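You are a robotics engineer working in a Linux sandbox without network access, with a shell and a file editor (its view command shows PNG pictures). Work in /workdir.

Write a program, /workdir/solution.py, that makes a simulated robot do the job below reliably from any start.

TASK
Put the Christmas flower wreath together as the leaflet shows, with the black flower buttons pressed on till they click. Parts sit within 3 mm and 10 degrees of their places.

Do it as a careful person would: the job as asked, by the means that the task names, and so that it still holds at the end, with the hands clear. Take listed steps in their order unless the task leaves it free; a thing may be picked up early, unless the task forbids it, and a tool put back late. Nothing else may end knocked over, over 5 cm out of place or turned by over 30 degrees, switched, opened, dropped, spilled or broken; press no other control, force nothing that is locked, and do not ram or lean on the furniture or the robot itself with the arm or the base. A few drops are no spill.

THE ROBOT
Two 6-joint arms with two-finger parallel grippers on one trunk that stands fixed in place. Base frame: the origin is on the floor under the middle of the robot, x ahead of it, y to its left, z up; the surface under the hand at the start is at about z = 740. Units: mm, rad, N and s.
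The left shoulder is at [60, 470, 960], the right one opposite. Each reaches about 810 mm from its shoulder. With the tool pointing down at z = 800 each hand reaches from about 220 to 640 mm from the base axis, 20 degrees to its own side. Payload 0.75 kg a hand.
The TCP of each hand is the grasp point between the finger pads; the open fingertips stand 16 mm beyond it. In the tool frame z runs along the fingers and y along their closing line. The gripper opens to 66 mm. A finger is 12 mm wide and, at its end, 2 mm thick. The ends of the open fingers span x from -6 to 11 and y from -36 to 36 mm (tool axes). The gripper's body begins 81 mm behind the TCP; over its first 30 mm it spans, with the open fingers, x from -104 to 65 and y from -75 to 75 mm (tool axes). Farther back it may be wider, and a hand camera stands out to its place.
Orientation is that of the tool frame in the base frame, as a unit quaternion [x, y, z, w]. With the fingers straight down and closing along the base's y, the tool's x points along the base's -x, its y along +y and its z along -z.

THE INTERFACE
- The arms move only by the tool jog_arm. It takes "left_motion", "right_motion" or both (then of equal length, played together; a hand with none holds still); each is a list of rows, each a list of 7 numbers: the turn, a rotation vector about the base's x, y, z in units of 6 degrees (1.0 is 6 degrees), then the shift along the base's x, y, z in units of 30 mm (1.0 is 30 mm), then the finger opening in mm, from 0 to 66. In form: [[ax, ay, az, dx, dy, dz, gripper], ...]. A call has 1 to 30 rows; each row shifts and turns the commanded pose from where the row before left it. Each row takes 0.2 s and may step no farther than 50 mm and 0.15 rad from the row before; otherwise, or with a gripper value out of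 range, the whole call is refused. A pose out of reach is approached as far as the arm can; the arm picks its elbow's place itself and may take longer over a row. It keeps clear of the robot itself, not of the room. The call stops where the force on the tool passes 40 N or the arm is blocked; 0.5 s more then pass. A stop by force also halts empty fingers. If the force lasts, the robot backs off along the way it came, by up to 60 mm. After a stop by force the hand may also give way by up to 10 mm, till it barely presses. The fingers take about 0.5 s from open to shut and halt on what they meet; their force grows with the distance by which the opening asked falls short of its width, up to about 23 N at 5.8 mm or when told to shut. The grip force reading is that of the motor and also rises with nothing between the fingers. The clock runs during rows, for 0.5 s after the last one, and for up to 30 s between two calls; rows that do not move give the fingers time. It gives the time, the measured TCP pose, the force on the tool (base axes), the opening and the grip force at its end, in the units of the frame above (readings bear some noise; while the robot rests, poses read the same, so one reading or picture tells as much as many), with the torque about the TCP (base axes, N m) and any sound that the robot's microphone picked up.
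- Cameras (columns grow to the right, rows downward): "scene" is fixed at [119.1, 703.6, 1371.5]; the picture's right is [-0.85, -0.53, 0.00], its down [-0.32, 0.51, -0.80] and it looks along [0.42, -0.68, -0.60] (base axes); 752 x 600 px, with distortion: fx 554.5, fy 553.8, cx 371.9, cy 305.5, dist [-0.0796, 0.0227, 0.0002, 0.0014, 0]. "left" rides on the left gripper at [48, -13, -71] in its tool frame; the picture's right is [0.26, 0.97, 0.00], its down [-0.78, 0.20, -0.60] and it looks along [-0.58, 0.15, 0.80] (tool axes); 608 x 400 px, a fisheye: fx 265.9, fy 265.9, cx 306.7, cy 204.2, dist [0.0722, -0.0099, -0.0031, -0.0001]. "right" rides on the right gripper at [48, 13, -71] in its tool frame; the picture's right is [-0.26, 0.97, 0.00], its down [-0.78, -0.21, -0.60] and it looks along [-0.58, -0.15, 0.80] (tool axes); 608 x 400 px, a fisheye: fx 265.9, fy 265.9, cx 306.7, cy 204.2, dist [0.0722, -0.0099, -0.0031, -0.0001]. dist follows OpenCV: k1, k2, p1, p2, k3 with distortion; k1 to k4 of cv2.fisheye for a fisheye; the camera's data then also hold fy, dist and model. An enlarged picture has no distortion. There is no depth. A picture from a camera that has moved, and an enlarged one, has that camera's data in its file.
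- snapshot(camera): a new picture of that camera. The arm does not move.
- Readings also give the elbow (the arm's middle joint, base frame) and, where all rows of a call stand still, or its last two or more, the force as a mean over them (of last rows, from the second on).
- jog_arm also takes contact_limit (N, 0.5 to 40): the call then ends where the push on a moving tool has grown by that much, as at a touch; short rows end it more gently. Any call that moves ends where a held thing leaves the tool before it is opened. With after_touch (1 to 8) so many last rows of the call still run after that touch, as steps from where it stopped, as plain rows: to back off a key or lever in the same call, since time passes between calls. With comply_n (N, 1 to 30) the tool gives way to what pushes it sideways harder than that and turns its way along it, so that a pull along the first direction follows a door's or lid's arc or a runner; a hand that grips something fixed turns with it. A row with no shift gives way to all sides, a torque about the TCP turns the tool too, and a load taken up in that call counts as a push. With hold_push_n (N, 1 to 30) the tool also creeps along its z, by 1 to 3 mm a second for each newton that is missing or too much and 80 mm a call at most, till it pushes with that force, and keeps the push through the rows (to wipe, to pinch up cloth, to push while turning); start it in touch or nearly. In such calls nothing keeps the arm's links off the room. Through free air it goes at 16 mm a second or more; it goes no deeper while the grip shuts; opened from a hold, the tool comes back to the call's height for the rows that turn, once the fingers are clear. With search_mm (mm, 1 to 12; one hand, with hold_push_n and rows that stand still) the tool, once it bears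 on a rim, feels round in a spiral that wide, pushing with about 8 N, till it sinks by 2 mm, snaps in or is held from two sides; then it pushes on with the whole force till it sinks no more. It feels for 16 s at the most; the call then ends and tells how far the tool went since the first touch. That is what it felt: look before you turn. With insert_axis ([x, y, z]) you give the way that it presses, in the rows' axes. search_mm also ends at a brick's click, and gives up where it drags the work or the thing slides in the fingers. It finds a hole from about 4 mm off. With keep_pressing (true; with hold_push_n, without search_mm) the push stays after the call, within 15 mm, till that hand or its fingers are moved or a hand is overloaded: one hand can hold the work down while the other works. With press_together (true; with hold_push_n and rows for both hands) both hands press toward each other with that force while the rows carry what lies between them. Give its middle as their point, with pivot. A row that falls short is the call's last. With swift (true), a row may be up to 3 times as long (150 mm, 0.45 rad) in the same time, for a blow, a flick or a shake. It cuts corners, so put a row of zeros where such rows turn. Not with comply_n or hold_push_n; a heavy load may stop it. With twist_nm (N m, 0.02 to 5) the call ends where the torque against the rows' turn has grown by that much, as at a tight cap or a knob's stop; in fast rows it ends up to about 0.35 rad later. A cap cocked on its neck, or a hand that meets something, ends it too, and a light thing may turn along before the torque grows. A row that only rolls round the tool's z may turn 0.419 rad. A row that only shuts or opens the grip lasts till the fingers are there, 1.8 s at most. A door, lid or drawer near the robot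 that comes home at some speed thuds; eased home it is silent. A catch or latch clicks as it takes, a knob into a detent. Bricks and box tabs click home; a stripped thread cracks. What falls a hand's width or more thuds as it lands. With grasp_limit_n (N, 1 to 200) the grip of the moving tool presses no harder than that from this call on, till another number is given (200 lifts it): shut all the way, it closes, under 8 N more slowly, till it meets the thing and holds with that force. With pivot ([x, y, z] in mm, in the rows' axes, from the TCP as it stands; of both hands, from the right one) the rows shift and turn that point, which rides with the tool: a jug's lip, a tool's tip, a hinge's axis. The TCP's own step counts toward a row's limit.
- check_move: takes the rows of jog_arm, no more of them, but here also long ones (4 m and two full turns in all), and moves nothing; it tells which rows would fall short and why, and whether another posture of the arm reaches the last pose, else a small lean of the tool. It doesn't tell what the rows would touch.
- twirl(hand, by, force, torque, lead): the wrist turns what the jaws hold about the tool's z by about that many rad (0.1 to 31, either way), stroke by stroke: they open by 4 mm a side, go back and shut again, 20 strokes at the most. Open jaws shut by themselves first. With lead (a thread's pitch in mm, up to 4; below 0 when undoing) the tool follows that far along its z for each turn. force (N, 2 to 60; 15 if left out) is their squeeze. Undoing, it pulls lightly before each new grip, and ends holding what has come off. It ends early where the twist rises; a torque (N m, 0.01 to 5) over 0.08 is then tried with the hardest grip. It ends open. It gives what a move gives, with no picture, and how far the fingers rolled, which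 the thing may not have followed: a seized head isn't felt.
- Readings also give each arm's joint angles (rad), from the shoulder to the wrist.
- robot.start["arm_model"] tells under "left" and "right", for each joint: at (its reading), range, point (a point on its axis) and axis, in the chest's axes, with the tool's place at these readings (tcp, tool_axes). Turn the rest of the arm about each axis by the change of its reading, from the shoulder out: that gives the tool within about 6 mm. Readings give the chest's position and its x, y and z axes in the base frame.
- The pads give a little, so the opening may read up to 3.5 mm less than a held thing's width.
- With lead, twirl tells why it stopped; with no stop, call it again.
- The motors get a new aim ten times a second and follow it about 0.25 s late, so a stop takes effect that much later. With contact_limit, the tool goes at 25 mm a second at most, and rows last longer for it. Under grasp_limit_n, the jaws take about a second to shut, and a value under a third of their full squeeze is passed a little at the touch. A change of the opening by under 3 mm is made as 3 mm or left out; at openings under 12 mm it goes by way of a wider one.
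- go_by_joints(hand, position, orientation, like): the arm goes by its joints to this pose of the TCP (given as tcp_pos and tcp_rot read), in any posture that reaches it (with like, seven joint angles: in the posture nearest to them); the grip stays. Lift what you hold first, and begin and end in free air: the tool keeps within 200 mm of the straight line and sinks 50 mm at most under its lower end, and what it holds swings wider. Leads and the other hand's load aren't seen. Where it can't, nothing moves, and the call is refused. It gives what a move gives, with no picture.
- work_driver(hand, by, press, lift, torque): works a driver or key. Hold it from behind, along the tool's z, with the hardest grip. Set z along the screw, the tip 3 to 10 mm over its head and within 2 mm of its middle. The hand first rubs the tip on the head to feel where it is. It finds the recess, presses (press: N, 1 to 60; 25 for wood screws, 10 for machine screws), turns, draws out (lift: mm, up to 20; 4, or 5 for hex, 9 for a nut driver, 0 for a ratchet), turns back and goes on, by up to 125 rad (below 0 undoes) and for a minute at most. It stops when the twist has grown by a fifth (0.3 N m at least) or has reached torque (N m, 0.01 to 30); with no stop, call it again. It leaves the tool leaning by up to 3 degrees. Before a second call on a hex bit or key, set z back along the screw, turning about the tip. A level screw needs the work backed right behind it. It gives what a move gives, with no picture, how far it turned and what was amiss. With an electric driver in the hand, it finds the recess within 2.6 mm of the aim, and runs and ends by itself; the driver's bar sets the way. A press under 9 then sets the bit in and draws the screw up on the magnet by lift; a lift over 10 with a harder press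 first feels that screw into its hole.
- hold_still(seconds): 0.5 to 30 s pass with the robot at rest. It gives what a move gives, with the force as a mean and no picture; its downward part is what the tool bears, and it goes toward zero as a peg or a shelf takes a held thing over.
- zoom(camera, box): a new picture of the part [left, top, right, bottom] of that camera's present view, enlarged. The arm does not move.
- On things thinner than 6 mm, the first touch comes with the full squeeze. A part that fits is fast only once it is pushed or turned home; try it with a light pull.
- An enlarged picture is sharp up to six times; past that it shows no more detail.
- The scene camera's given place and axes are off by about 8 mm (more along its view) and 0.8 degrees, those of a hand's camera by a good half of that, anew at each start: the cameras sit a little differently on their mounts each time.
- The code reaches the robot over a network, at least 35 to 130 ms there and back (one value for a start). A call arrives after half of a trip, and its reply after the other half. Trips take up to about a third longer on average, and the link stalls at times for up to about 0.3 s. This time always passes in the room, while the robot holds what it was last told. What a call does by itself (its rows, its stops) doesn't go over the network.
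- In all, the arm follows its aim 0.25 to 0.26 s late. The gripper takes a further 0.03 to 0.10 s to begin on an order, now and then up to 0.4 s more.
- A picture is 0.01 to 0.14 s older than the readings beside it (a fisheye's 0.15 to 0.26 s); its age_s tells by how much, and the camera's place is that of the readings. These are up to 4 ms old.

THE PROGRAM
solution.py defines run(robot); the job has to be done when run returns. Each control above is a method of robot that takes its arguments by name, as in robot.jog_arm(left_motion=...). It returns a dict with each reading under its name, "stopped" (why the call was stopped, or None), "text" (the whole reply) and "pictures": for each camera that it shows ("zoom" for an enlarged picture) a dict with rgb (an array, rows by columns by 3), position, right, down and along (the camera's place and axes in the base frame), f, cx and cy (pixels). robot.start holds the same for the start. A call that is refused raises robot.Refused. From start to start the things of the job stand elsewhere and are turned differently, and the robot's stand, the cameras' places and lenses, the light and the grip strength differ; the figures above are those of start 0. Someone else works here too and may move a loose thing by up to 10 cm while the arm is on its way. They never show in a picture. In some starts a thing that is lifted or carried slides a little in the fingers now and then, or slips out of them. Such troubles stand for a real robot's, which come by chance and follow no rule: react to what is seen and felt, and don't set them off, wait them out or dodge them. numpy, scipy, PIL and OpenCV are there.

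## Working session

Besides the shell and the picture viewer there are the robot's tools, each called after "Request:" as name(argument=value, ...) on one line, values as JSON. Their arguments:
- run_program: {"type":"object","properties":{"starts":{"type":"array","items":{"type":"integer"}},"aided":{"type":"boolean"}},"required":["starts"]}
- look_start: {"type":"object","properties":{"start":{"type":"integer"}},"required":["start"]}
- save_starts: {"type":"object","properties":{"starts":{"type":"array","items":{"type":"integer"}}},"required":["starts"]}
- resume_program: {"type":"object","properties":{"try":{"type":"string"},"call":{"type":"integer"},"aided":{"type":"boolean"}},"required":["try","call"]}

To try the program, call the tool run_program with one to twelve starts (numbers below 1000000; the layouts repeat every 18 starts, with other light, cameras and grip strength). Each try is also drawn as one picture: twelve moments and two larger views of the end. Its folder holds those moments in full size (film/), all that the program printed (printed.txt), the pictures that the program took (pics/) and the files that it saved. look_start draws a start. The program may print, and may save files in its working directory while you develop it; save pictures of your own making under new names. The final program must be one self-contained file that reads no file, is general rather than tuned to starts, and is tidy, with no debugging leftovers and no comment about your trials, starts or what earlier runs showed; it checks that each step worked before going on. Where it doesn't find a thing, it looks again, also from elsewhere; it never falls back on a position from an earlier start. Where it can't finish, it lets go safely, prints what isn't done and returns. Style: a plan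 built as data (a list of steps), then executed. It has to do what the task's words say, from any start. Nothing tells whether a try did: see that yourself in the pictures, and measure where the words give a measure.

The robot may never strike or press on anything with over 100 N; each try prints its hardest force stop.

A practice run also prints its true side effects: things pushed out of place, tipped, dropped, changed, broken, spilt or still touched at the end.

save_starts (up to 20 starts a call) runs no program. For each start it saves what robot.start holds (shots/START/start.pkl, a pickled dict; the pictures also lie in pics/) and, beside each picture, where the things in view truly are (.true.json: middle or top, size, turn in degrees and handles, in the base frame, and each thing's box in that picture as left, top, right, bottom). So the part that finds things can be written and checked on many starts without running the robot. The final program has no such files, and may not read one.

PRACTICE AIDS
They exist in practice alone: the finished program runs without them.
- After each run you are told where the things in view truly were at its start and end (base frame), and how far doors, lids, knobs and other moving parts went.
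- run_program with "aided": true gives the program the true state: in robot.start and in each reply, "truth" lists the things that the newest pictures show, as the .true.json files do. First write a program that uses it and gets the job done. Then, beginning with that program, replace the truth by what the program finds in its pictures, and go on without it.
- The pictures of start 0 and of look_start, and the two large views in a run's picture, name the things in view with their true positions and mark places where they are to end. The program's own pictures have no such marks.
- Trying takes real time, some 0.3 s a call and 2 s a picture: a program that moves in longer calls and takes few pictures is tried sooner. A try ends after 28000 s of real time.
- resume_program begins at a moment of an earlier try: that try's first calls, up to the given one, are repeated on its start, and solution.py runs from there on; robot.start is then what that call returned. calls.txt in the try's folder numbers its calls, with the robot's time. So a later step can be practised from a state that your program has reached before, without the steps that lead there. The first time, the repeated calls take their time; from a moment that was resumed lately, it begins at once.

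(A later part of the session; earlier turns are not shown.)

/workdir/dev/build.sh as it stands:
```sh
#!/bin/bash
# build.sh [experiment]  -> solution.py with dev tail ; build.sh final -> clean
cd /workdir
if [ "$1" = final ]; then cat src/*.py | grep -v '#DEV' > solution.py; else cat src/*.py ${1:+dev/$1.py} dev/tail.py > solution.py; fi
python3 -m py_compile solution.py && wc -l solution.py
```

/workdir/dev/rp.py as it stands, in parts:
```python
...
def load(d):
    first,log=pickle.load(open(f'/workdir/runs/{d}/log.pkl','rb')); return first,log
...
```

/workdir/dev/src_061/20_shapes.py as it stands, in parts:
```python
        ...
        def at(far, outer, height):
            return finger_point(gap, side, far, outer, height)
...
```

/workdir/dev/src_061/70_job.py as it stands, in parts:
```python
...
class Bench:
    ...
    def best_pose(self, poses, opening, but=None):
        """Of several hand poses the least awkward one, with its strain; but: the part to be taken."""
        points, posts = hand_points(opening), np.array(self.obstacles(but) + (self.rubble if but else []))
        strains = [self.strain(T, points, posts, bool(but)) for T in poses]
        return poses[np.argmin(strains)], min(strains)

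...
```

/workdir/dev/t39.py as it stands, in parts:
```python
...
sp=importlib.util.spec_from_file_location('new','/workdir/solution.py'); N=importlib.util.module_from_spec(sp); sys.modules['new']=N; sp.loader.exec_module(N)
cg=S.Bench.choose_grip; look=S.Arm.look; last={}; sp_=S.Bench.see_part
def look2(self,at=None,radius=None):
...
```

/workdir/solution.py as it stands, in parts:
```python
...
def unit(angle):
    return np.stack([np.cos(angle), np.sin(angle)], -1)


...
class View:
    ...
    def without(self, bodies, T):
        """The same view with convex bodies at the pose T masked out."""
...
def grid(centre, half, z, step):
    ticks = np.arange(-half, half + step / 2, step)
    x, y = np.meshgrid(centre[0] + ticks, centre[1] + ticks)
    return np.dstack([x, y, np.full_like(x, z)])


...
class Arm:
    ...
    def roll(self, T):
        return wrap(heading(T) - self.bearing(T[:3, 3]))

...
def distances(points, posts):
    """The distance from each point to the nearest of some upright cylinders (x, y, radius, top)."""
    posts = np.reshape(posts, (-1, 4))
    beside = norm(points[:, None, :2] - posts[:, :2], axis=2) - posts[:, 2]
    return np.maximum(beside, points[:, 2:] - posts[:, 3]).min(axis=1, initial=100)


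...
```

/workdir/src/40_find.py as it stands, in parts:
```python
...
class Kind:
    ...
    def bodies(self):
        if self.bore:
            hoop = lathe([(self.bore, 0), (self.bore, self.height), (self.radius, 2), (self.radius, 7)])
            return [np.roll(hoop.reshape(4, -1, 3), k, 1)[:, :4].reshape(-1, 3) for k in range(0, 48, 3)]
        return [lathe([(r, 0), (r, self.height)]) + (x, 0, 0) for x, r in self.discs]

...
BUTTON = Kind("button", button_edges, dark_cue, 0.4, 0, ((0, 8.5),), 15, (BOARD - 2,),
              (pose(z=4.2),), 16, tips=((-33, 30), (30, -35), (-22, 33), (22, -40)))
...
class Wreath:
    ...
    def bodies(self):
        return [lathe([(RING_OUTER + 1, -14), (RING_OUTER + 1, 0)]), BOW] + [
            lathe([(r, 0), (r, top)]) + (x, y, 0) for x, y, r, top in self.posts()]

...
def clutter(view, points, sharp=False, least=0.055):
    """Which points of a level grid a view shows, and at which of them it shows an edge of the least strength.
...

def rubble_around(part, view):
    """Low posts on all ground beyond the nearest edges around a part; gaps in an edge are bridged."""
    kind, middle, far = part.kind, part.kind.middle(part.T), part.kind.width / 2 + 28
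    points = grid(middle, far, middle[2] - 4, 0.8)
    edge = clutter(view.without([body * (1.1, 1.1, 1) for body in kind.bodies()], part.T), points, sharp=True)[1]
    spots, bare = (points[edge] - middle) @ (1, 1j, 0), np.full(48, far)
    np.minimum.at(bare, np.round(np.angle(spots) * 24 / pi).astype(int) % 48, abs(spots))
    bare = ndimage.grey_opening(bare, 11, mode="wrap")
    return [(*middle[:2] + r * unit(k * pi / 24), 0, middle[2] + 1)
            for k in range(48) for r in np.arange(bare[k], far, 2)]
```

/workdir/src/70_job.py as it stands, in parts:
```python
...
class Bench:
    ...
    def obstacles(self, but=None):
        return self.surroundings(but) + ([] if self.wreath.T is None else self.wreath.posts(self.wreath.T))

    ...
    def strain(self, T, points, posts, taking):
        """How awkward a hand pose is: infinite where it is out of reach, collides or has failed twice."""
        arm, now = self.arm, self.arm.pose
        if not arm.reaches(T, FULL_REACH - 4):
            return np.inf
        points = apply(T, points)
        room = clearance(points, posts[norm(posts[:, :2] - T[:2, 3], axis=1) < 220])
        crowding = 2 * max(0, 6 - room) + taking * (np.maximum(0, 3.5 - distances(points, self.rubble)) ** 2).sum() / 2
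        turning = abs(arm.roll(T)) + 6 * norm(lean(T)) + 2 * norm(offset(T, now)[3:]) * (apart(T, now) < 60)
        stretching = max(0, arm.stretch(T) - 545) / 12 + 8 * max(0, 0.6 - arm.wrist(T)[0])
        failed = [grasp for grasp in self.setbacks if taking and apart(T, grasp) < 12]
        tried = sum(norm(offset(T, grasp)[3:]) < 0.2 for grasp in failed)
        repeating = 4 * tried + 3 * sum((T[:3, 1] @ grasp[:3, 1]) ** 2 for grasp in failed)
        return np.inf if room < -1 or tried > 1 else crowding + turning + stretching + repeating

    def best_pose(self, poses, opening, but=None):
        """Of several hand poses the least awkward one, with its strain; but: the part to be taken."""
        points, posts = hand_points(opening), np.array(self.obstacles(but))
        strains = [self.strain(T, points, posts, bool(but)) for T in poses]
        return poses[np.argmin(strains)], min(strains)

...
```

View /workdir/pics/t39.png

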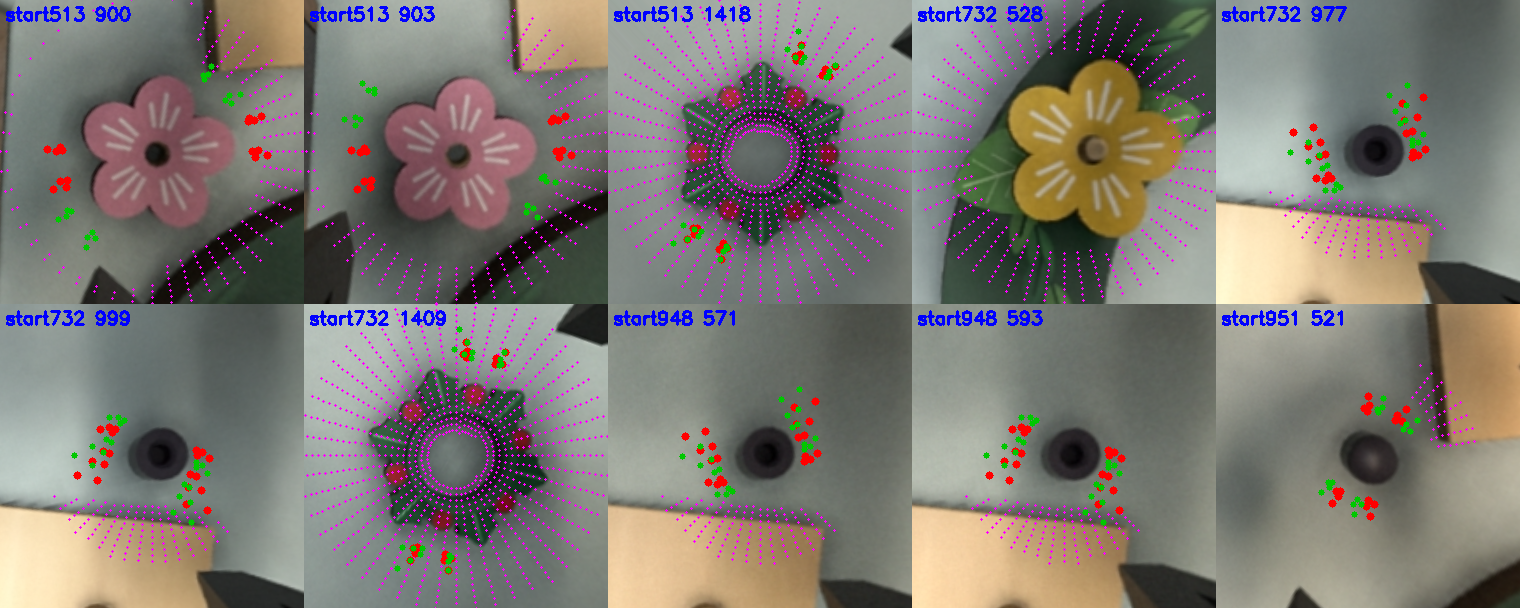

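```bash
cd /workdir; grep -n "^LEAF\|^FLOWER\|^BUTTON\|^COLLAR\|^CANDLE" -A3 src/20_shapes.py | grep -o "^[0-9]*.[A-Z]* = \|width=[0-9.]*\|height=[0-9.]*" | tr '\n' ' '; python - <<'E'
p='src/70_job.py'; s=open(p).read()
old=s[s.index("        crowding = 2 * max"):s.index("        turning = abs(arm.roll(T))")]
s=s.replace(old,"        treading = taking * (np.maximum(0, 3.5 - distances(points, self.rubble)) ** 2).sum() / 2\n")
s=s.replace("else crowding + turning + stretching + repeating","else 2 * max(0, 6 - room) + treading + turning + stretching + repeating")
s=s.replace("np.array(self.obstacles(but))","np.array(self.obstacles(but) + (self.rubble if but else []))")
open(p,'w').write(s)
p='src/40_find.py'; s=open(p).read()
i=s.index('def rubble_around')
s=s[:i]+'''def rubble_around(part, view):
    """Low posts on all ground beyond the nearest edges around a part, also where it hides a piece of an edge."""
    kind, middle, far = part.kind, part.kind.middle(part.T), part.kind.width / 2 + 28
    points = grid(middle, far, middle[2] - 4, 0.8)
    edge = clutter(view.without([body * (1.1, 1.1, 1) for body in kind.bodies()], part.T), points, sharp=True)[1]
    spots, bare = (points[edge] - middle) @ (1, 1j, 0), np.full(48, far)
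    spots = spots[abs(spots) > kind.width / 2]
    np.minimum.at(bare, np.round(np.angle(spots) * 24 / pi).astype(int) % 48, abs(spots))
    bare = ndimage.grey_opening(bare, 11 if kind is BUTTON else 3, mode="wrap")
    return [(*middle[:2] + r * unit(k * pi / 24), 0, middle[2] + 1)
            for k in range(48) for r in np.arange(bare[k], far, 2)]
'''
open(p,'w').write(s)
E
dev/build.sh; awk 'length>120' solution.py | grep -v "#DEV" | head -3
sed -i 's/^cg=S.Bench.choose_grip/N.BUTTON=S.BUTTON; cg=S.Bench.choose_grip/' dev/t37.py dev/t39.py
rm -f pics/t39_*; (timeout 300 python dev/t39.py 054_start513 1500 > /tmp/a.txt 2>&1; timeout 150 python dev/t39.py 061_start948 970 >> /tmp/a.txt 2>&1; timeout 100 python dev/t39.py 061_start942 620 >> /tmp/a.txt 2>&1) & (timeout 300 python dev/t39.py 054_start732 1500 > /tmp/b.txt 2>&1; timeout 250 python dev/t39.py 061_start951 1100 >> /tmp/b.txt 2>&1); wait; grep -hv "^Setback\|(test)" /tmp/a.txt /tmp/b.txt | cut -c1-160 | tail -50
python - <<'E'
import numpy as np,cv2,glob
ims=[im for f in sorted(glob.glob('pics/t39_*.npy')) for im in np.load(f)]
while len(ims)%5: ims.append(ims[0]*0)
cv2.imwrite('pics/t39.png',np.vstack([np.hstack(ims[i:i+5]) for i in range(0,len(ims),5)]))
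E
```

```text
124-PETAL =  2213 solution.py
            if reply.get('stopped') or any('out of reach' in a for a in reply): note('STOP',name,reply['stopped'],[a for a in reply if 'reach' in a])
    s=' '.join(np.array2string(x,precision=2,suppress_small=True,max_line_width=200) if isinstance(x,np.ndarray) else '%.2f'%x if isinstance(x,float) else str(x) for x in a)
    im=np.dstack([np.where(floor.seen,255,150)]*3).astype(np.uint8); im[floor.distance==0]=(0,0,200); im[floor.edges]=(0,200,255); im[floor.edges&(floor.distance==0)]=0
801 flower [  0.    -0.   -34.41] [ -5.65  -8.25 -34.41] 348
054_start513 off-stand choices 15 changed 1
061_start948 off-stand choices 8 changed 0
364 button [ -0.    -0.   -48.75] [ -0.    -0.   -78.75] 234
448 button [-0.   -0.   -2.89] [ -0.    -0.   -77.89] 216
452 button [  0.    -0.   -52.07] [  0.    -0.   -82.07] 209
456 button [-0.   -0.   -3.85] [ -0.    -0.   -78.85] 214
479 button [ -0.    -0.   -49.05] [ -0.    -0.   -79.05] 225
502 button [ -0.    -0.   -22.65] [ -0.    -0.   -82.65] 221
525 button [ 0.   -0.   14.31] [  0.    -0.   -90.69] 213
061_start942 off-stand choices 12 changed 7
054_start732 off-stand choices 15 changed 0
521 button [ -0.    -0.   -18.51] [-0.   -0.   -3.51] 48
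061_start951 off-stand choices 7 changed 1
```

View /workdir/pics/t39.png

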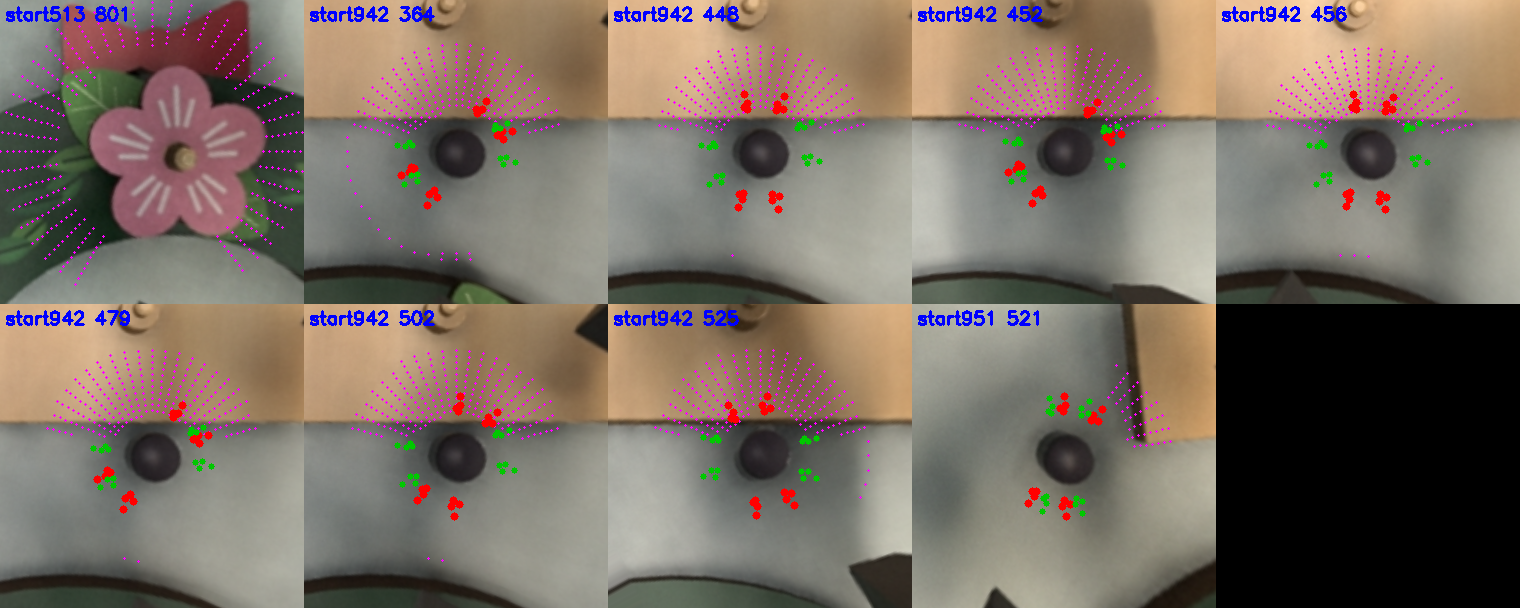

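```bash
cd /workdir; dev/build.sh final; echo "note/dev: $(grep -c 'note(\|dev_floor\|#DEV\|truth\|open(' solution.py)"; awk 'length>120' solution.py | wc -l; python -m pyflakes solution.py 2>&1 | head; grep -n "#" solution.py | grep -iv "^[0-9]*:# ---" | cut -c1-150 | head -70; sed -n 1,25p solution.py; cp solution.py dev/solution_062.py; rm -rf dev/src_062; cp -r src dev/src_062
```

```text
2134 solution.py
note/dev: 0
0
python3.13: No module named pyflakes
22:TABLE, BOARD, STAND = 740.0, 748.0, 756.0      # heights at which parts rest
100:# A model maps the camera's place, in the thing's frame, to rows of visible edge points:
101:# point, tangent, outward normal, colour step from outside to inside (zero: any), weight.
478:    quality: float = 0.0    # share of the visible model edges that were found
479:    support: float = 0.0    # their number
487:FINE, SHARP = (1.2, 0.7, 0.4, 0.3, 0.3), (0.2, 0.15, 0.15)      # slacks in mm, round by round
579:    least: float            # quality of fit that tells it from other things
580:    symmetry: int           # 0: round
581:    discs: tuple            # its shape from above: x and radius of each disc
583:    rests: tuple            # heights of its underside where it may lie, the usual one first
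584:    grips: tuple            # upright poses of the hand on it
585:    width: float            # between the fingers
586:    slants: tuple = (0,)    # degrees by which the hand may lean back to reach it
587:    bore: float = 0         # radius of a hole that the camera can look through
588:    hover: float = 40       # how far above it the fingertips wait for a close look
589:    aside: float = 0        # how far beside the usual grip it can also be held
590:    tips: tuple = ()        # pitches of the hand, in degrees, to take it lying and to leave it standing
648:    side: str = None        # the arm whose camera gave its pose
887:TIPS = frame(np.diag([-1.0, 1.0, -1.0]), (4.5, 0, 16))      # the hand's frame in the tool's
888:WRIST = np.array([4.5, 0, 216.0])                           # the wrist's middle in the hand's frame
889:FINE_REACH, FULL_REACH, ARM_LENGTH = 576.0, 588.0, 606.0    # from the shoulder to the wrist
890:FARTHEST = 720.0                                            # from the shoulder to a part, with a leaning hand
893:RUN_UP = np.array([0, 0, 28, 0.03, 0.010, 0])               # outward, sideways, up, and the turns about these
954:    # Kinematics
1012:    # Moving
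1124:    # Looking
1204:BAND_PITCHES = radians([0, 15, -15, 28, -28, -40])      # of the hand on the band; leaning, it reaches farther
1328:    seat: np.ndarray        # the part's pose on the ring
1329:    entry: float            # height of the peg or cup that it goes over
1342:# The leaflet's stages in their order; pegs count anticlockwise from the bow.
1356:PITCH_RANGE = radians([-42, 33])    # of a hand close above the table
1357:MEETING = (380, 0, 1100)            # where one hand passes a part to the other
1358:NUDGES = [(0, 0), (0, 0), (1.3, 0), (-1.3, 0), (0, 1), (0, -1)]     # of the aim, try by try, to put a part on
1359:PATIENCE = 16                       # rounds of work that may pass without a part going on
1370:        self.held = None        # the part in the hand, with its pose in the hand's frame
1371:        self.leaflets = {}      # as each arm sees it
1372:        self.rubble = []        # low things around the part that is being picked
1373:        self.grasp = None       # the hand's pose for the grip that is under way
1374:        self.setbacks = []      # such poses of grips that went wrong
1375:        self.stray = None       # where a part has last been dropped or set down
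1376:        self.doubted = []       # steps whose parts did not show when they were to be covered
1377:        self.redone = []        # steps whose parts were found out of place afterwards
1388:    # Getting about
1451:    # The ring
1592:    # Loose parts
1758:                    break       # it may be hidden from here: the grip will tell
1861:    # Mounting
2012:    # The course of the work
"""Puts the Christmas flower wreath together.

Everything is measured with the hand cameras, by fitting edge models of the ring and the parts.
The ring is slid and turned on the table so that each peg or cup comes within reach of the arm
that has its part. Units are mm and rad. A hand's frame lies between its fingertips, with z up
along the fingers, y along their closing line and x away from the camera.
"""
import copy
import re
from contextlib import contextmanager
from dataclasses import dataclass
from itertools import product
from typing import Callable

import cv2
import numpy as np
from numpy import pi, radians
from numpy.linalg import norm
from scipy import ndimage
from scipy.spatial.transform import Rotation

TABLE, BOARD, STAND = 740.0, 748.0, 756.0      # heights at which parts rest
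UP = np.array([0.0, 0.0, 1.0])
```

Request:
run_program(starts=[942,1045,1047,1048,1049,1050,1051,1054,1056,1057,1059,1061])

```text
start 942: the program ran to its end; ended at 1441 s after 1009 calls; force stops 0; side effects: none; picture: runs/062_start942/film.png
truly, at the start (base frame, mm): wreath ring middle [441.0, 91.0, 759.0], turned -88.0 degrees; wooden leaf pair middle [318.0, 514.0, 760.0], turned 179.0 degrees; pink wooden flower middle [487.0, 449.0, 760.0], turned 89.0 degrees; holly collar middle [363.0, -131.0, 761.0], turned 118.0 degrees; red battery candle middle [540.0, -105.0, 794.0], turned 88.0 degrees; wooden leaf pair middle [317.0, 450.0, 760.0], turned 179.0 degrees; orange wooden flower middle [411.0, 514.0, 760.0], turned 114.0 degrees; holly collar middle [359.0, -231.0, 761.0], turned 118.0 degrees; red battery candle middle [537.0, -161.0, 794.0], turned 88.0 degrees; wooden leaf pair middle [316.0, 386.0, 760.0], turned 179.0 degrees; teal wooden flower middle [408.0, 385.0, 760.0], turned 139.0 degrees; holly collar middle [453.0, -135.0, 761.0], turned 118.0 degrees; red battery candle middle [535.0, -217.0, 794.0], turned 88.0 degrees; wooden leaf pair middle [314.0, 322.0, 760.0], turned 179.0 degrees; yellow wooden flower middle [483.0, 319.0, 760.0], turned 164.0 degrees; holly collar middle [449.0, -235.0, 761.0], turned 118.0 degrees
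truly, at the end (base frame, mm): wreath ring middle [391.0, 135.0, 759.0], turned 133.0 degrees; wooden leaf pair middle [454.0, 194.0, 758.0], turned -85.0 degrees; pink wooden flower middle [452.0, 194.0, 766.0], turned -173.0 degrees; holly collar middle [286.0, 131.0, 759.0], turned 55.0 degrees; red battery candle middle [379.0, 31.0, 801.0], turned 115.0 degrees; wooden leaf pair middle [449.0, 56.0, 758.0], turned 3.0 degrees; orange wooden flower middle [317.0, 197.0, 766.0], turned -83.0 degrees; holly collar middle [479.0, 124.0, 759.0], turned 178.0 degrees; red battery candle middle [386.0, 225.0, 801.0], turned 10.0 degrees; wooden leaf pair middle [312.0, 61.0, 758.0], turned -88.0 degrees; teal wooden flower middle [311.0, 60.0, 766.0], turned -137.0 degrees; holly collar middle [386.0, 225.0, 759.0], turned -31.0 degrees; red battery candle middle [286.0, 131.0, 801.0], turned -6.0 degrees; wooden leaf pair middle [317.0, 199.0, 758.0], turned -177.0 degrees; yellow wooden flower middle [451.0, 57.0, 766.0], turned 25.0 degrees; holly collar middle [380.0, 30.0, 759.0], turned 148.0 degrees
The wreath is complete.

start 1045: the program ran to its end; ended at 1223 s after 795 calls; force stops 0; side effects: none; picture: runs/062_start1045/film.png
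truly, at the start (base frame, mm): wreath ring middle [434.0, 46.0, 759.0], turned -87.0 degrees; wooden leaf pair middle [305.0, 444.0, 760.0], turned -176.0 degrees; pink wooden flower middle [480.0, 395.0, 760.0], turned 94.0 degrees; holly collar middle [355.0, -251.0, 761.0], turned 133.0 degrees; red battery candle middle [517.0, -177.0, 794.0], turned 103.0 degrees; wooden leaf pair middle [310.0, 380.0, 760.0], turned -176.0 degrees; orange wooden flower middle [398.0, 453.0, 760.0], turned 119.0 degrees; holly collar middle [379.0, -349.0, 761.0], turned 133.0 degrees; red battery candle middle [531.0, -232.0, 794.0], turned 103.0 degrees; wooden leaf pair middle [315.0, 317.0, 760.0], turned -176.0 degrees; teal wooden flower middle [408.0, 325.0, 760.0], turned 144.0 degrees; holly collar middle [443.0, -230.0, 761.0], turned 133.0 degrees; red battery candle middle [544.0, -286.0, 794.0], turned 103.0 degrees; wooden leaf pair middle [320.0, 253.0, 760.0], turned -176.0 degrees; yellow wooden flower middle [488.0, 266.0, 760.0], turned 169.0 degrees; holly collar middle [466.0, -328.0, 761.0], turned 133.0 degrees
truly, at the end (base frame, mm): wreath ring middle [392.0, -21.0, 759.0], turned 63.0 degrees; wooden leaf pair middle [427.0, 71.0, 758.0], turned 113.0 degrees; pink wooden flower middle [468.0, -62.0, 766.0], turned -100.0 degrees; holly collar middle [475.0, 13.0, 759.0], turned 77.0 degrees; red battery candle middle [290.0, -45.0, 801.0], turned 91.0 degrees; wooden leaf pair middle [338.0, -102.0, 758.0], turned -67.0 degrees; orange wooden flower middle [428.0, 72.0, 766.0], turned 64.0 degrees; holly collar middle [353.0, 77.0, 759.0], turned -12.0 degrees; red battery candle middle [412.0, -108.0, 801.0], turned -179.0 degrees; wooden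 leaf pair middle [468.0, -60.0, 758.0], turned -157.0 degrees; teal wooden flower middle [295.0, 29.0, 766.0], turned 152.0 degrees; holly collar middle [411.0, -108.0, 759.0], turned 167.0 degrees; red battery candle middle [353.0, 77.0, 801.0], turned 121.0 degrees; wooden leaf pair middle [296.0, 29.0, 758.0], turned -157.0 degrees; yellow wooden flower middle [339.0, -103.0, 766.0], turned -46.0 degrees; holly collar middle [289.0, -45.0, 759.0], turned -162.0 degrees
Setback: the button is not between the fingers.
The wreath is complete.

start 1047: the program ran to its end; ended at 1242 s after 846 calls; force stops 0; side effects: none; picture: runs/062_start1047/film.png
truly, at the start (base frame, mm): wreath ring middle [518.0, 57.0, 759.0], turned 86.0 degrees; wooden leaf pair middle [347.0, 469.0, 760.0], turned -178.0 degrees; pink wooden flower middle [519.0, 412.0, 760.0], turned 92.0 degrees; holly collar middle [359.0, -216.0, 761.0], turned 137.0 degrees; red battery candle middle [517.0, -133.0, 794.0], turned 107.0 degrees; wooden leaf pair middle [349.0, 405.0, 760.0], turned -178.0 degrees; orange wooden flower middle [440.0, 473.0, 760.0], turned 117.0 degrees; holly collar middle [388.0, -312.0, 761.0], turned 137.0 degrees; red battery candle middle [533.0, -187.0, 794.0], turned 107.0 degrees; wooden leaf pair middle [351.0, 341.0, 760.0], turned -178.0 degrees; teal wooden flower middle [444.0, 345.0, 760.0], turned 142.0 degrees; holly collar middle [445.0, -190.0, 761.0], turned 137.0 degrees; red battery candle middle [549.0, -240.0, 794.0], turned 107.0 degrees; wooden leaf pair middle [353.0, 277.0, 760.0], turned -178.0 degrees; yellow wooden flower middle [521.0, 283.0, 760.0], turned 167.0 degrees; holly collar middle [474.0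, -286.0, 761.0], turned 137.0 degrees
truly, at the end (base frame, mm): wreath ring middle [395.0, 17.0, 759.0], turned 96.0 degrees; wooden leaf pair middle [288.0, 6.0, 758.0], turned 57.0 degrees; pink wooden flower middle [479.0, 27.0, 766.0], turned 151.0 degrees; holly collar middle [460.0, -45.0, 759.0], turned -39.0 degrees; red battery candle middle [323.0, -60.0, 801.0], turned 173.0 degrees; wooden leaf pair middle [373.0, 112.0, 758.0], turned 146.0 degrees; orange wooden flower middle [373.0, 111.0, 766.0], turned -121.0 degrees; holly collar middle [445.0, 92.0, 759.0], turned -69.0 degrees; red battery candle middle [460.0, -45.0, 801.0], turned 128.0 degrees; wooden leaf pair middle [480.0, 26.0, 758.0], turned 57.0 degrees; teal wooden flower middle [289.0, 7.0, 766.0], turned 42.0 degrees; holly collar middle [324.0, -60.0, 759.0], turned 111.0 degrees; red battery candle middle [308.0, 77.0, 801.0], turned 129.0 degrees; wooden leaf pair middle [395.0, -81.0, 758.0], turned -34.0 degrees; yellow wooden flower middle [395.0, -81.0, 766.0], turned -12.0 degrees; holly collar middle [309.0, 77.0, 759.0], turned 141.0 degrees
The wreath is complete.

start 1048: the program ran to its end; ended at 1291 s after 866 calls; force stops 0; side effects: none; picture: runs/062_start1048/film.png
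truly, at the start (base frame, mm): wreath ring middle [475.0, 12.0, 759.0], turned 15.0 degrees; wooden leaf pair middle [346.0, 443.0, 760.0], turned -179.0 degrees; pink wooden flower middle [517.0, 383.0, 760.0], turned 91.0 degrees; holly collar middle [345.0, -240.0, 761.0], turned 120.0 degrees; red battery candle middle [520.0, -206.0, 794.0], turned 90.0 degrees; wooden leaf pair middle [347.0, 379.0, 760.0], turned -179.0 degrees; orange wooden flower middle [439.0, 446.0, 760.0], turned 116.0 degrees; holly collar middle [345.0, -340.0, 761.0], turned 120.0 degrees; red battery candle middle [520.0, -262.0, 794.0], turned 90.0 degrees; wooden leaf pair middle [348.0, 315.0, 760.0], turned -179.0 degrees; teal wooden flower middle [441.0, 317.0, 760.0], turned 141.0 degrees; holly collar middle [435.0, -240.0, 761.0], turned 120.0 degrees; red battery candle middle [520.0, -318.0, 794.0], turned 90.0 degrees; wooden leaf pair middle [349.0, 251.0, 760.0], turned -179.0 degrees; yellow wooden flower middle [517.0, 254.0, 760.0], turned 166.0 degrees; holly collar middle [435.0, -340.0, 761.0], turned 120.0 degrees
truly, at the end (base frame, mm): wreath ring middle [364.0, -20.0, 759.0], turned -137.0 degrees; wooden leaf pair middle [437.0, -99.0, 758.0], turned 1.0 degrees; pink wooden flower middle [305.0, 41.0, 766.0], turned -83.0 degrees; holly collar middle [468.0, -31.0, 759.0], turned -61.0 degrees; red battery candle middle [368.0, -125.0, 801.0], turned 57.0 degrees; wooden leaf pair middle [305.0, 43.0, 758.0], turned -175.0 degrees; orange wooden flower middle [302.0, -94.0, 766.0], turned 7.0 degrees; holly collar middle [375.0, 69.0, 759.0], turned -32.0 degrees; red battery candle middle [274.0, -24.0, 801.0], turned 57.0 degrees; wooden leaf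 pair middle [442.0, 38.0, 758.0], turned 93.0 degrees; teal wooden flower middle [436.0, -99.0, 766.0], turned 169.0 degrees; holly collar middle [368.0, -125.0, 759.0], turned 88.0 degrees; red battery candle middle [468.0, -31.0, 801.0], turned 75.0 degrees; wooden leaf pair middle [300.0, -94.0, 758.0], turned 93.0 degrees; yellow wooden flower middle [441.0, 39.0, 766.0], turned 114.0 degrees; holly collar middle [274.0, -24.0, 759.0], turned 178.0 degrees
The wreath is complete.

start 1049: the program ran to its end; ended at 1621 s after 1045 calls; force stops 0; side effects: none; picture: runs/062_start1049/film.png
truly, at the start (base frame, mm): wreath ring middle [427.0, 84.0, 759.0], turned 178.0 degrees; wooden leaf pair middle [329.0, 554.0, 760.0], turned 178.0 degrees; pink wooden flower middle [497.0, 486.0, 760.0], turned 88.0 degrees; holly collar middle [329.0, -155.0, 761.0], turned 124.0 degrees; red battery candle middle [501.0, -110.0, 794.0], turned 94.0 degrees; wooden leaf pair middle [327.0, 490.0, 760.0], turned 178.0 degrees; orange wooden flower middle [423.0, 552.0, 760.0], turned 113.0 degrees; holly collar middle [336.0, -255.0, 761.0], turned 124.0 degrees; red battery candle middle [505.0, -165.0, 794.0], turned 94.0 degrees; wooden leaf pair middle [325.0, 426.0, 760.0], turned 178.0 degrees; teal wooden flower middle [418.0, 424.0, 760.0], turned 138.0 degrees; holly collar middle [419.0, -149.0, 761.0], turned 124.0 degrees; red battery candle middle [509.0, -221.0, 794.0], turned 94.0 degrees; wooden leaf pair middle [323.0, 362.0, 760.0], turned 178.0 degrees; yellow wooden flower middle [491.0, 357.0, 760.0], turned 163.0 degrees; holly collar middle [426.0, -249.0, 761.0], turned 124.0 degrees
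truly, at the end (base frame, mm): wreath ring middle [357.0, 67.0, 759.0], turned -170.0 degrees; wooden leaf pair middle [376.0, -40.0, 758.0], turned 150.0 degrees; pink wooden flower middle [344.0, 152.0, 766.0], turned 29.0 degrees; holly collar middle [438.0, 0.0, 759.0], turned 145.0 degrees; red battery candle middle [439.0, 1.0, 801.0], turned 104.0 degrees; wooden leaf pair middle [342.0, 151.0, 758.0], turned 150.0 degrees; orange wooden flower middle [265.0, 38.0, 766.0], turned -26.0 degrees; holly collar middle [303.0, -24.0, 759.0], turned 174.0 degrees; red battery candle middle [279.0, 111.0, 801.0], turned 132.0 degrees; wooden leaf pair middle [264.0, 39.0, 758.0], turned 62.0 degrees; teal wooden flower middle [375.0, -39.0, 766.0], turned 136.0 degrees; holly collar middle [415.0, 135.0, 759.0], turned -64.0 degrees; red battery candle middle [414.0, 135.0, 801.0], turned 177.0 degrees; wooden leaf pair middle [455.0, 73.0, 758.0], turned -119.0 degrees; yellow wooden flower middle [455.0, 75.0, 766.0], turned 83.0 degrees; holly collar middle [280.0, 112.0, 759.0], turned 85.0 degrees
Setback: the collar does not go on.
The wreath is complete.

start 1050: the program ran to its end; ended at 1798 s after 1214 calls; force stops 0; side effects: none; picture: runs/062_start1050/film.png
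truly, at the start (base frame, mm): wreath ring middle [441.0, 91.0, 759.0], turned -88.0 degrees; wooden leaf pair middle [318.0, 514.0, 760.0], turned 179.0 degrees; pink wooden flower middle [487.0, 448.0, 760.0], turned 89.0 degrees; holly collar middle [363.0, -131.0, 761.0], turned 118.0 degrees; red battery candle middle [540.0, -105.0, 794.0], turned 88.0 degrees; wooden leaf pair middle [317.0, 450.0, 760.0], turned 179.0 degrees; orange wooden flower middle [411.0, 514.0, 760.0], turned 114.0 degrees; holly collar middle [359.0, -231.0, 761.0], turned 118.0 degrees; red battery candle middle [537.0, -161.0, 794.0], turned 88.0 degrees; wooden leaf pair middle [316.0, 386.0, 760.0], turned 179.0 degrees; teal wooden flower middle [408.0, 385.0, 760.0], turned 139.0 degrees; holly collar middle [453.0, -135.0, 761.0], turned 118.0 degrees; red battery candle middle [535.0, -217.0, 794.0], turned 88.0 degrees; wooden leaf pair middle [315.0, 322.0, 760.0], turned 179.0 degrees; yellow wooden flower middle [483.0, 319.0, 760.0], turned 164.0 degrees; holly collar middle [449.0, -235.0, 761.0], turned 118.0 degrees
truly, at the end (base frame, mm): wreath ring middle [376.0, 107.0, 759.0], turned -34.0 degrees; wooden leaf pair middle [327.0, 37.0, 758.0], turned 107.0 degrees; pink wooden flower middle [329.0, 37.0, 766.0], turned 20.0 degrees; holly collar middle [400.0, 21.0, 759.0], turned 161.0 degrees; red battery candle middle [400.0, 21.0, 801.0], turned 97.0 degrees; wooden leaf pair middle [302.0, 171.0, 758.0], turned -164.0 degrees; orange wooden flower middle [462.0, 60.0, 766.0], turned -107.0 degrees; holly collar middle [364.0, 212.0, 759.0], turned -19.0 degrees; red battery candle middle [364.0, 212.0, 801.0], turned 7.0 degrees; wooden leaf pair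 middle [462.0, 62.0, 758.0], turned 16.0 degrees; teal wooden flower middle [438.0, 198.0, 766.0], turned 55.0 degrees; holly collar middle [287.0, 99.0, 759.0], turned 71.0 degrees; red battery candle middle [287.0, 98.0, 801.0], turned -7.0 degrees; wooden leaf pair middle [437.0, 197.0, 758.0], turned 106.0 degrees; yellow wooden flower middle [300.0, 170.0, 766.0], turned -144.0 degrees; holly collar middle [477.0, 134.0, 759.0], turned -110.0 degrees
Setback: the collar does not show under the candle.
Setback: the collar does not sit in its place.
Setback: the collar is not where it was.
The wreath is complete.

start 1051: the program ran to its end; ended at 1781 s after 1188 calls; force stops 0; side effects: none; picture: runs/062_start1051/film.png
truly, at the start (base frame, mm): wreath ring middle [479.0, 57.0, 759.0], turned 16.0 degrees; wooden leaf pair middle [412.0, 479.0, 760.0], turned 178.0 degrees; pink wooden flower middle [580.0, 411.0, 760.0], turned 88.0 degrees; holly collar middle [391.0, -186.0, 761.0], turned 120.0 degrees; red battery candle middle [566.0, -151.0, 794.0], turned 90.0 degrees; wooden leaf pair middle [410.0, 415.0, 760.0], turned 178.0 degrees; orange wooden flower middle [505.0, 477.0, 760.0], turned 113.0 degrees; holly collar middle [392.0, -286.0, 761.0], turned 120.0 degrees; red battery candle middle [566.0, -207.0, 794.0], turned 90.0 degrees; wooden leaf pair middle [407.0, 351.0, 760.0], turned 178.0 degrees; teal wooden flower middle [500.0, 349.0, 760.0], turned 138.0 degrees; holly collar middle [481.0, -185.0, 761.0], turned 120.0 degrees; red battery candle middle [566.0, -263.0, 794.0], turned 90.0 degrees; wooden leaf pair middle [405.0, 287.0, 760.0], turned 178.0 degrees; yellow wooden flower middle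 [573.0, 282.0, 760.0], turned 163.0 degrees; holly collar middle [482.0, -285.0, 761.0], turned 120.0 degrees
truly, at the end (base frame, mm): wreath ring middle [419.0, 32.0, 759.0], turned -170.0 degrees; wooden leaf pair middle [517.0, 39.0, 758.0], turned -120.0 degrees; pink wooden flower middle [406.0, 118.0, 766.0], turned 28.0 degrees; holly collar middle [366.0, -58.0, 759.0], turned 115.0 degrees; red battery candle middle [366.0, -58.0, 801.0], turned 88.0 degrees; wooden leaf pair middle [438.0, -74.0, 758.0], turned -30.0 degrees; orange wooden flower middle [325.0, 6.0, 766.0], turned 118.0 degrees; holly collar middle [501.0, -34.0, 759.0], turned -155.0 degrees; red battery candle middle [341.0, 77.0, 801.0], turned 118.0 degrees; wooden leaf pair middle [326.0, 5.0, 758.0], turned -120.0 degrees; teal wooden flower middle [438.0, -73.0, 766.0], turned 136.0 degrees; holly collar middle [477.0, 101.0, 759.0], turned -65.0 degrees; red battery candle middle [501.0, -33.0, 801.0], turned 102.0 degrees; wooden leaf pair middle [404.0, 117.0, 758.0], turned 150.0 degrees; yellow wooden flower middle [516.0, 38.0, 766.0], turned -134.0 degrees; holly collar middle [342.0, 77.0, 759.0], turned 85.0 degrees
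The wreath is complete.

start 1054: the program ran to its end; ended at 1549 s after 1044 calls; force stops 0; side effects: none; picture: runs/062_start1054/film.png
truly, at the start (base frame, mm): wreath ring middle [512.0, 94.0, 759.0], turned -12.0 degrees; wooden leaf pair middle [350.0, 526.0, 760.0], turned -180.0 degrees; pink wooden flower middle [520.0, 464.0, 760.0], turned 90.0 degrees; holly collar middle [329.0, -144.0, 761.0], turned 118.0 degrees; red battery candle middle [506.0, -118.0, 794.0], turned 88.0 degrees; wooden leaf pair middle [350.0, 462.0, 760.0], turned -180.0 degrees; orange wooden flower middle [443.0, 527.0, 760.0], turned 115.0 degrees; holly collar middle [325.0, -244.0, 761.0], turned 118.0 degrees; red battery candle middle [503.0, -174.0, 794.0], turned 88.0 degrees; wooden leaf pair middle [350.0, 398.0, 760.0], turned -180.0 degrees; teal wooden flower middle [443.0, 399.0, 760.0], turned 140.0 degrees; holly collar middle [419.0, -148.0, 761.0], turned 118.0 degrees; red battery candle middle [501.0, -230.0, 794.0], turned 88.0 degrees; wooden leaf pair middle [350.0, 334.0, 760.0], turned -180.0 degrees; yellow wooden flower middle [518.0, 334.0, 760.0], turned 165.0 degrees; holly collar middle [415.0, -248.0, 761.0], turned 118.0 degrees
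truly, at the end (base frame, mm): wreath ring middle [372.0, 68.0, 759.0], turned -168.0 degrees; wooden leaf pair middle [355.0, 152.0, 758.0], turned 152.0 degrees; pink wooden flower middle [353.0, 151.0, 766.0], turned -114.0 degrees; holly collar middle [293.0, 110.0, 759.0], turned 27.0 degrees; red battery candle middle [322.0, -25.0, 801.0], turned 130.0 degrees; wooden leaf pair middle [469.0, 77.0, 758.0], turned 62.0 degrees; orange wooden flower middle [281.0, 36.0, 766.0], turned -24.0 degrees; holly collar middle [456.0, 4.0, 759.0], turned -152.0 degrees; red battery candle middle [456.0, 5.0, 801.0], turned 101.0 degrees; wooden leaf pair middle [395.0, -38.0, 758.0], turned -28.0 degrees; teal wooden flower middle [396.0, -40.0, 766.0], turned -77.0 degrees; holly collar middle [428.0, 138.0, 759.0], turned -63.0 degrees; red battery candle middle [293.0, 109.0, 801.0], turned 102.0 degrees; wooden leaf pair middle [280.0, 37.0, 758.0], turned 62.0 degrees; yellow wooden flower middle [470.0, 79.0, 766.0], turned 85.0 degrees; holly collar middle [322.0, -25.0, 759.0], turned 117.0 degrees
The wreath is complete.

start 1056: the program ran to its end; ended at 1272 s after 864 calls; force stops 0; side effects: none; picture: runs/062_start1056/film.png
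truly, at the start (base frame, mm): wreath ring middle [540.0, -39.0, 759.0], turned 84.0 degrees; wooden leaf pair middle [432.0, 373.0, 760.0], turned 175.0 degrees; pink wooden flower middle [595.0, 295.0, 760.0], turned 85.0 degrees; holly collar middle [373.0, -304.0, 761.0], turned 127.0 degrees; red battery candle middle [543.0, -250.0, 794.0], turned 97.0 degrees; wooden leaf pair middle [426.0, 309.0, 760.0], turned 175.0 degrees; orange wooden flower middle [525.0, 366.0, 760.0], turned 110.0 degrees; holly collar middle [385.0, -403.0, 761.0], turned 127.0 degrees; red battery candle middle [549.0, -305.0, 794.0], turned 97.0 degrees; wooden leaf pair middle [420.0, 245.0, 760.0], turned 175.0 degrees; teal wooden flower middle [512.0, 238.0, 760.0], turned 135.0 degrees; holly collar middle [462.0, -293.0, 761.0], turned 127.0 degrees; red battery candle middle [556.0, -361.0, 794.0], turned 97.0 degrees; wooden leaf pair middle [414.0, 182.0, 760.0], turned 175.0 degrees; yellow wooden flower middle [581.0, 166.0, 760.0], turned 160.0 degrees; holly collar middle [474.0, -393.0, 761.0], turned 127.0 degrees
truly, at the end (base frame, mm): wreath ring middle [430.0, -93.0, 759.0], turned 85.0 degrees; wooden leaf pair middle [322.0, -83.0, 758.0], turned 45.0 degrees; pink wooden flower middle [514.0, -99.0, 766.0], turned 139.0 degrees; holly collar middle [344.0, -154.0, 759.0], turned 160.0 degrees; red battery candle middle [345.0, -154.0, 801.0], turned 155.0 degrees; wooden leaf pair middle [427.0, 5.0, 758.0], turned 135.0 degrees; orange wooden flower middle [427.0, 7.0, 766.0], turned 86.0 degrees; holly collar middle [493.0, -29.0, 759.0], turned -19.0 degrees; red battery candle middle [481.0, -166.0, 801.0], turned 64.0 degrees; wooden leaf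 pair middle [515.0, -100.0, 758.0], turned -135.0 degrees; teal wooden flower middle [323.0, -82.0, 766.0], turned 31.0 degrees; holly collar middle [357.0, -17.0, 759.0], turned -170.0 degrees; red battery candle middle [356.0, -18.0, 801.0], turned 107.0 degrees; wooden leaf pair middle [411.0, -188.0, 758.0], turned -44.0 degrees; yellow wooden flower middle [412.0, -189.0, 766.0], turned -22.0 degrees; holly collar middle [481.0, -166.0, 759.0], turned 130.0 degrees
The wreath is complete.

start 1057: the program ran to its end; ended at 1281 s after 893 calls; force stops 0; side effects: none; picture: runs/062_start1057/film.png
truly, at the start (base frame, mm): wreath ring middle [426.0, -63.0, 759.0], turned -93.0 degrees; wooden leaf pair middle [314.0, 375.0, 760.0], turned 174.0 degrees; pink wooden flower middle [477.0, 295.0, 760.0], turned 84.0 degrees; holly collar middle [306.0, -292.0, 761.0], turned 119.0 degrees; red battery candle middle [482.0, -260.0, 794.0], turned 89.0 degrees; wooden leaf pair middle [308.0, 311.0, 760.0], turned 174.0 degrees; orange wooden flower middle [407.0, 367.0, 760.0], turned 109.0 degrees; holly collar middle [305.0, -392.0, 761.0], turned 119.0 degrees; red battery candle middle [481.0, -316.0, 794.0], turned 89.0 degrees; wooden leaf pair middle [301.0, 247.0, 760.0], turned 174.0 degrees; teal wooden flower middle [393.0, 239.0, 760.0], turned 134.0 degrees; holly collar middle [396.0, -293.0, 761.0], turned 119.0 degrees; red battery candle middle [481.0, -372.0, 794.0], turned 89.0 degrees; wooden leaf pair middle [295.0, 184.0, 760.0], turned 174.0 degrees; yellow wooden flower middle [462.0, 167.0, 760.0], turned 159.0 degrees; holly collar middle [395.0, -393.0, 761.0], turned 119.0 degrees
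truly, at the end (base frame, mm): wreath ring middle [353.0, -67.0, 759.0], turned -89.0 degrees; wooden leaf pair middle [461.0, -66.0, 758.0], turned 51.0 degrees; pink wooden flower middle [267.0, -66.0, 766.0], turned 109.0 degrees; holly collar middle [431.0, 2.0, 759.0], turned -134.0 degrees; red battery candle middle [296.0, -136.0, 801.0], turned 15.0 degrees; wooden leaf pair middle [363.0, 30.0, 758.0], turned -41.0 degrees; orange wooden flower middle [365.0, -165.0, 766.0], turned -88.0 degrees; holly collar middle [433.0, -135.0, 759.0], turned -45.0 degrees; red battery candle middle [433.0, -134.0, 801.0], turned 91.0 degrees; wooden leaf pair middle [366.0, -164.0, 758.0], turned 141.0 degrees; teal wooden flower middle [463.0, -65.0, 766.0], turned 1.0 degrees; holly collar middle [294.0, 0.0, 759.0], turned -163.0 degrees; red battery candle middle [295.0, 1.0, 801.0], turned 75.0 degrees; wooden leaf pair middle [267.0, -68.0, 758.0], turned -129.0 degrees; yellow wooden flower middle [361.0, 30.0, 766.0], turned 163.0 degrees; holly collar middle [296.0, -136.0, 759.0], turned 166.0 degrees
Setback: the hand was stopped on its way down.
The wreath is complete.

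start 1059: the program ran to its end; ended at 2003 s after 1239 calls; force stops 0; side effects: none; picture: runs/062_start1059/film.png
truly, at the start (base frame, mm): wreath ring middle [438.0, 117.0, 759.0], turned -177.0 degrees; wooden leaf pair middle [358.0, 517.0, 760.0], turned -178.0 degrees; pink wooden flower middle [530.0, 461.0, 760.0], turned 92.0 degrees; holly collar middle [358.0, -123.0, 761.0], turned 109.0 degrees; red battery candle middle [537.0, -122.0, 794.0], turned 79.0 degrees; wooden leaf pair middle [361.0, 453.0, 760.0], turned -178.0 degrees; orange wooden flower middle [451.0, 522.0, 760.0], turned 117.0 degrees; holly collar middle [340.0, -221.0, 761.0], turned 109.0 degrees; red battery candle middle [526.0, -177.0, 794.0], turned 79.0 degrees; wooden leaf pair middle [363.0, 389.0, 760.0], turned -178.0 degrees; teal wooden flower middle [456.0, 394.0, 760.0], turned 142.0 degrees; holly collar middle [447.0, -140.0, 761.0], turned 109.0 degrees; red battery candle middle [516.0, -232.0, 794.0], turned 79.0 degrees; wooden leaf pair middle [365.0, 325.0, 760.0], turned -178.0 degrees; yellow wooden flower middle [534.0, 332.0, 760.0], turned 167.0 degrees; holly collar middle [428.0, -238.0, 761.0], turned 109.0 degrees
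truly, at the end (base frame, mm): wreath ring middle [401.0, 93.0, 759.0], turned -123.0 degrees; wooden leaf pair middle [329.0, 140.0, 758.0], turned -163.0 degrees; pink wooden flower middle [330.0, 138.0, 766.0], turned -69.0 degrees; holly collar middle [316.0, 67.0, 759.0], turned 12.0 degrees; red battery candle middle [316.0, 67.0, 801.0], turned 107.0 degrees; wooden leaf pair middle [358.0, 6.0, 758.0], turned 107.0 degrees; orange wooden flower middle [356.0, 4.0, 766.0], turned -122.0 degrees; holly collar middle [505.0, 107.0, 759.0], turned -106.0 degrees; red battery candle middle [430.0, -8.0, 801.0], turned 109.0 degrees; wooden leaf pair middle [492.0, 34.0, 758.0], turned 17.0 degrees; teal wooden flower middle [490.0, 34.0, 766.0], turned -177.0 degrees; holly collar middle [390.0, 182.0, 759.0], turned -18.0 degrees; red battery candle middle [390.0, 182.0, 801.0], turned 48.0 degrees; wooden leaf pair middle [463.0, 169.0, 758.0], turned -73.0 degrees; yellow wooden flower middle [463.0, 167.0, 766.0], turned -85.0 degrees; holly collar middle [431.0, -8.0, 759.0], turned 163.0 degrees
Setback: the collar does not go on.
The wreath is complete.

start 1061: the program ran to its end; ended at 1274 s after 854 calls; force stops 0; side effects: none; picture: runs/062_start1061/film.png
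truly, at the start (base frame, mm): wreath ring middle [392.0, 81.0, 759.0], turned -169.0 degrees; wooden leaf pair middle [300.0, 476.0, 760.0], turned -180.0 degrees; pink wooden flower middle [470.0, 414.0, 760.0], turned 90.0 degrees; holly collar middle [303.0, -192.0, 761.0], turned 127.0 degrees; red battery candle middle [473.0, -137.0, 794.0], turned 97.0 degrees; wooden leaf pair middle [300.0, 412.0, 760.0], turned -180.0 degrees; orange wooden flower middle [393.0, 478.0, 760.0], turned 115.0 degrees; holly collar middle [316.0, -291.0, 761.0], turned 127.0 degrees; red battery candle middle [480.0, -192.0, 794.0], turned 97.0 degrees; wooden leaf pair middle [300.0, 348.0, 760.0], turned -180.0 degrees; teal wooden flower middle [393.0, 349.0, 760.0], turned 140.0 degrees; holly collar middle [393.0, -181.0, 761.0], turned 127.0 degrees; red battery candle middle [487.0, -248.0, 794.0], turned 97.0 degrees; wooden leaf pair middle [300.0, 284.0, 760.0], turned -180.0 degrees; yellow wooden flower middle [468.0, 285.0, 760.0], turned 165.0 degrees; holly collar middle [405.0, -280.0, 761.0], turned 127.0 degrees
truly, at the end (base frame, mm): wreath ring middle [338.0, 37.0, 759.0], turned 141.0 degrees; wooden leaf pair middle [392.0, 103.0, 758.0], turned 101.0 degrees; pink wooden flower middle [391.0, 103.0, 766.0], turned -165.0 degrees; holly collar middle [427.0, 38.0, 759.0], turned -175.0 degrees; red battery candle middle [340.0, -68.0, 801.0], turned 174.0 degrees; wooden leaf pair middle [256.0, 90.0, 758.0], turned 10.0 degrees; holly collar middle [322.0, 125.0, 759.0], turned 36.0 degrees; wooden leaf pair middle [406.0, -33.0, 758.0], turned 11.0 degrees; teal wooden flower middle [269.0, -45.0, 766.0], turned 86.0 degrees; red battery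 candle middle [427.0, 38.0, 801.0], turned 66.0 degrees; wooden leaf pair middle [269.0, -46.0, 758.0], turned -79.0 degrees; yellow wooden flower middle [407.0, -32.0, 766.0], turned 33.0 degrees; holly collar middle [340.0, -68.0, 759.0], turned -84.0 degrees; red battery candle middle [321.0, 126.0, 801.0], turned 24.0 degrees; flower button middle [406.0, -33.0, 777.0], turned 160.0 degrees; flower button middle [392.0, 104.0, 777.0], turned 23.0 degrees
The wreath is complete.
```

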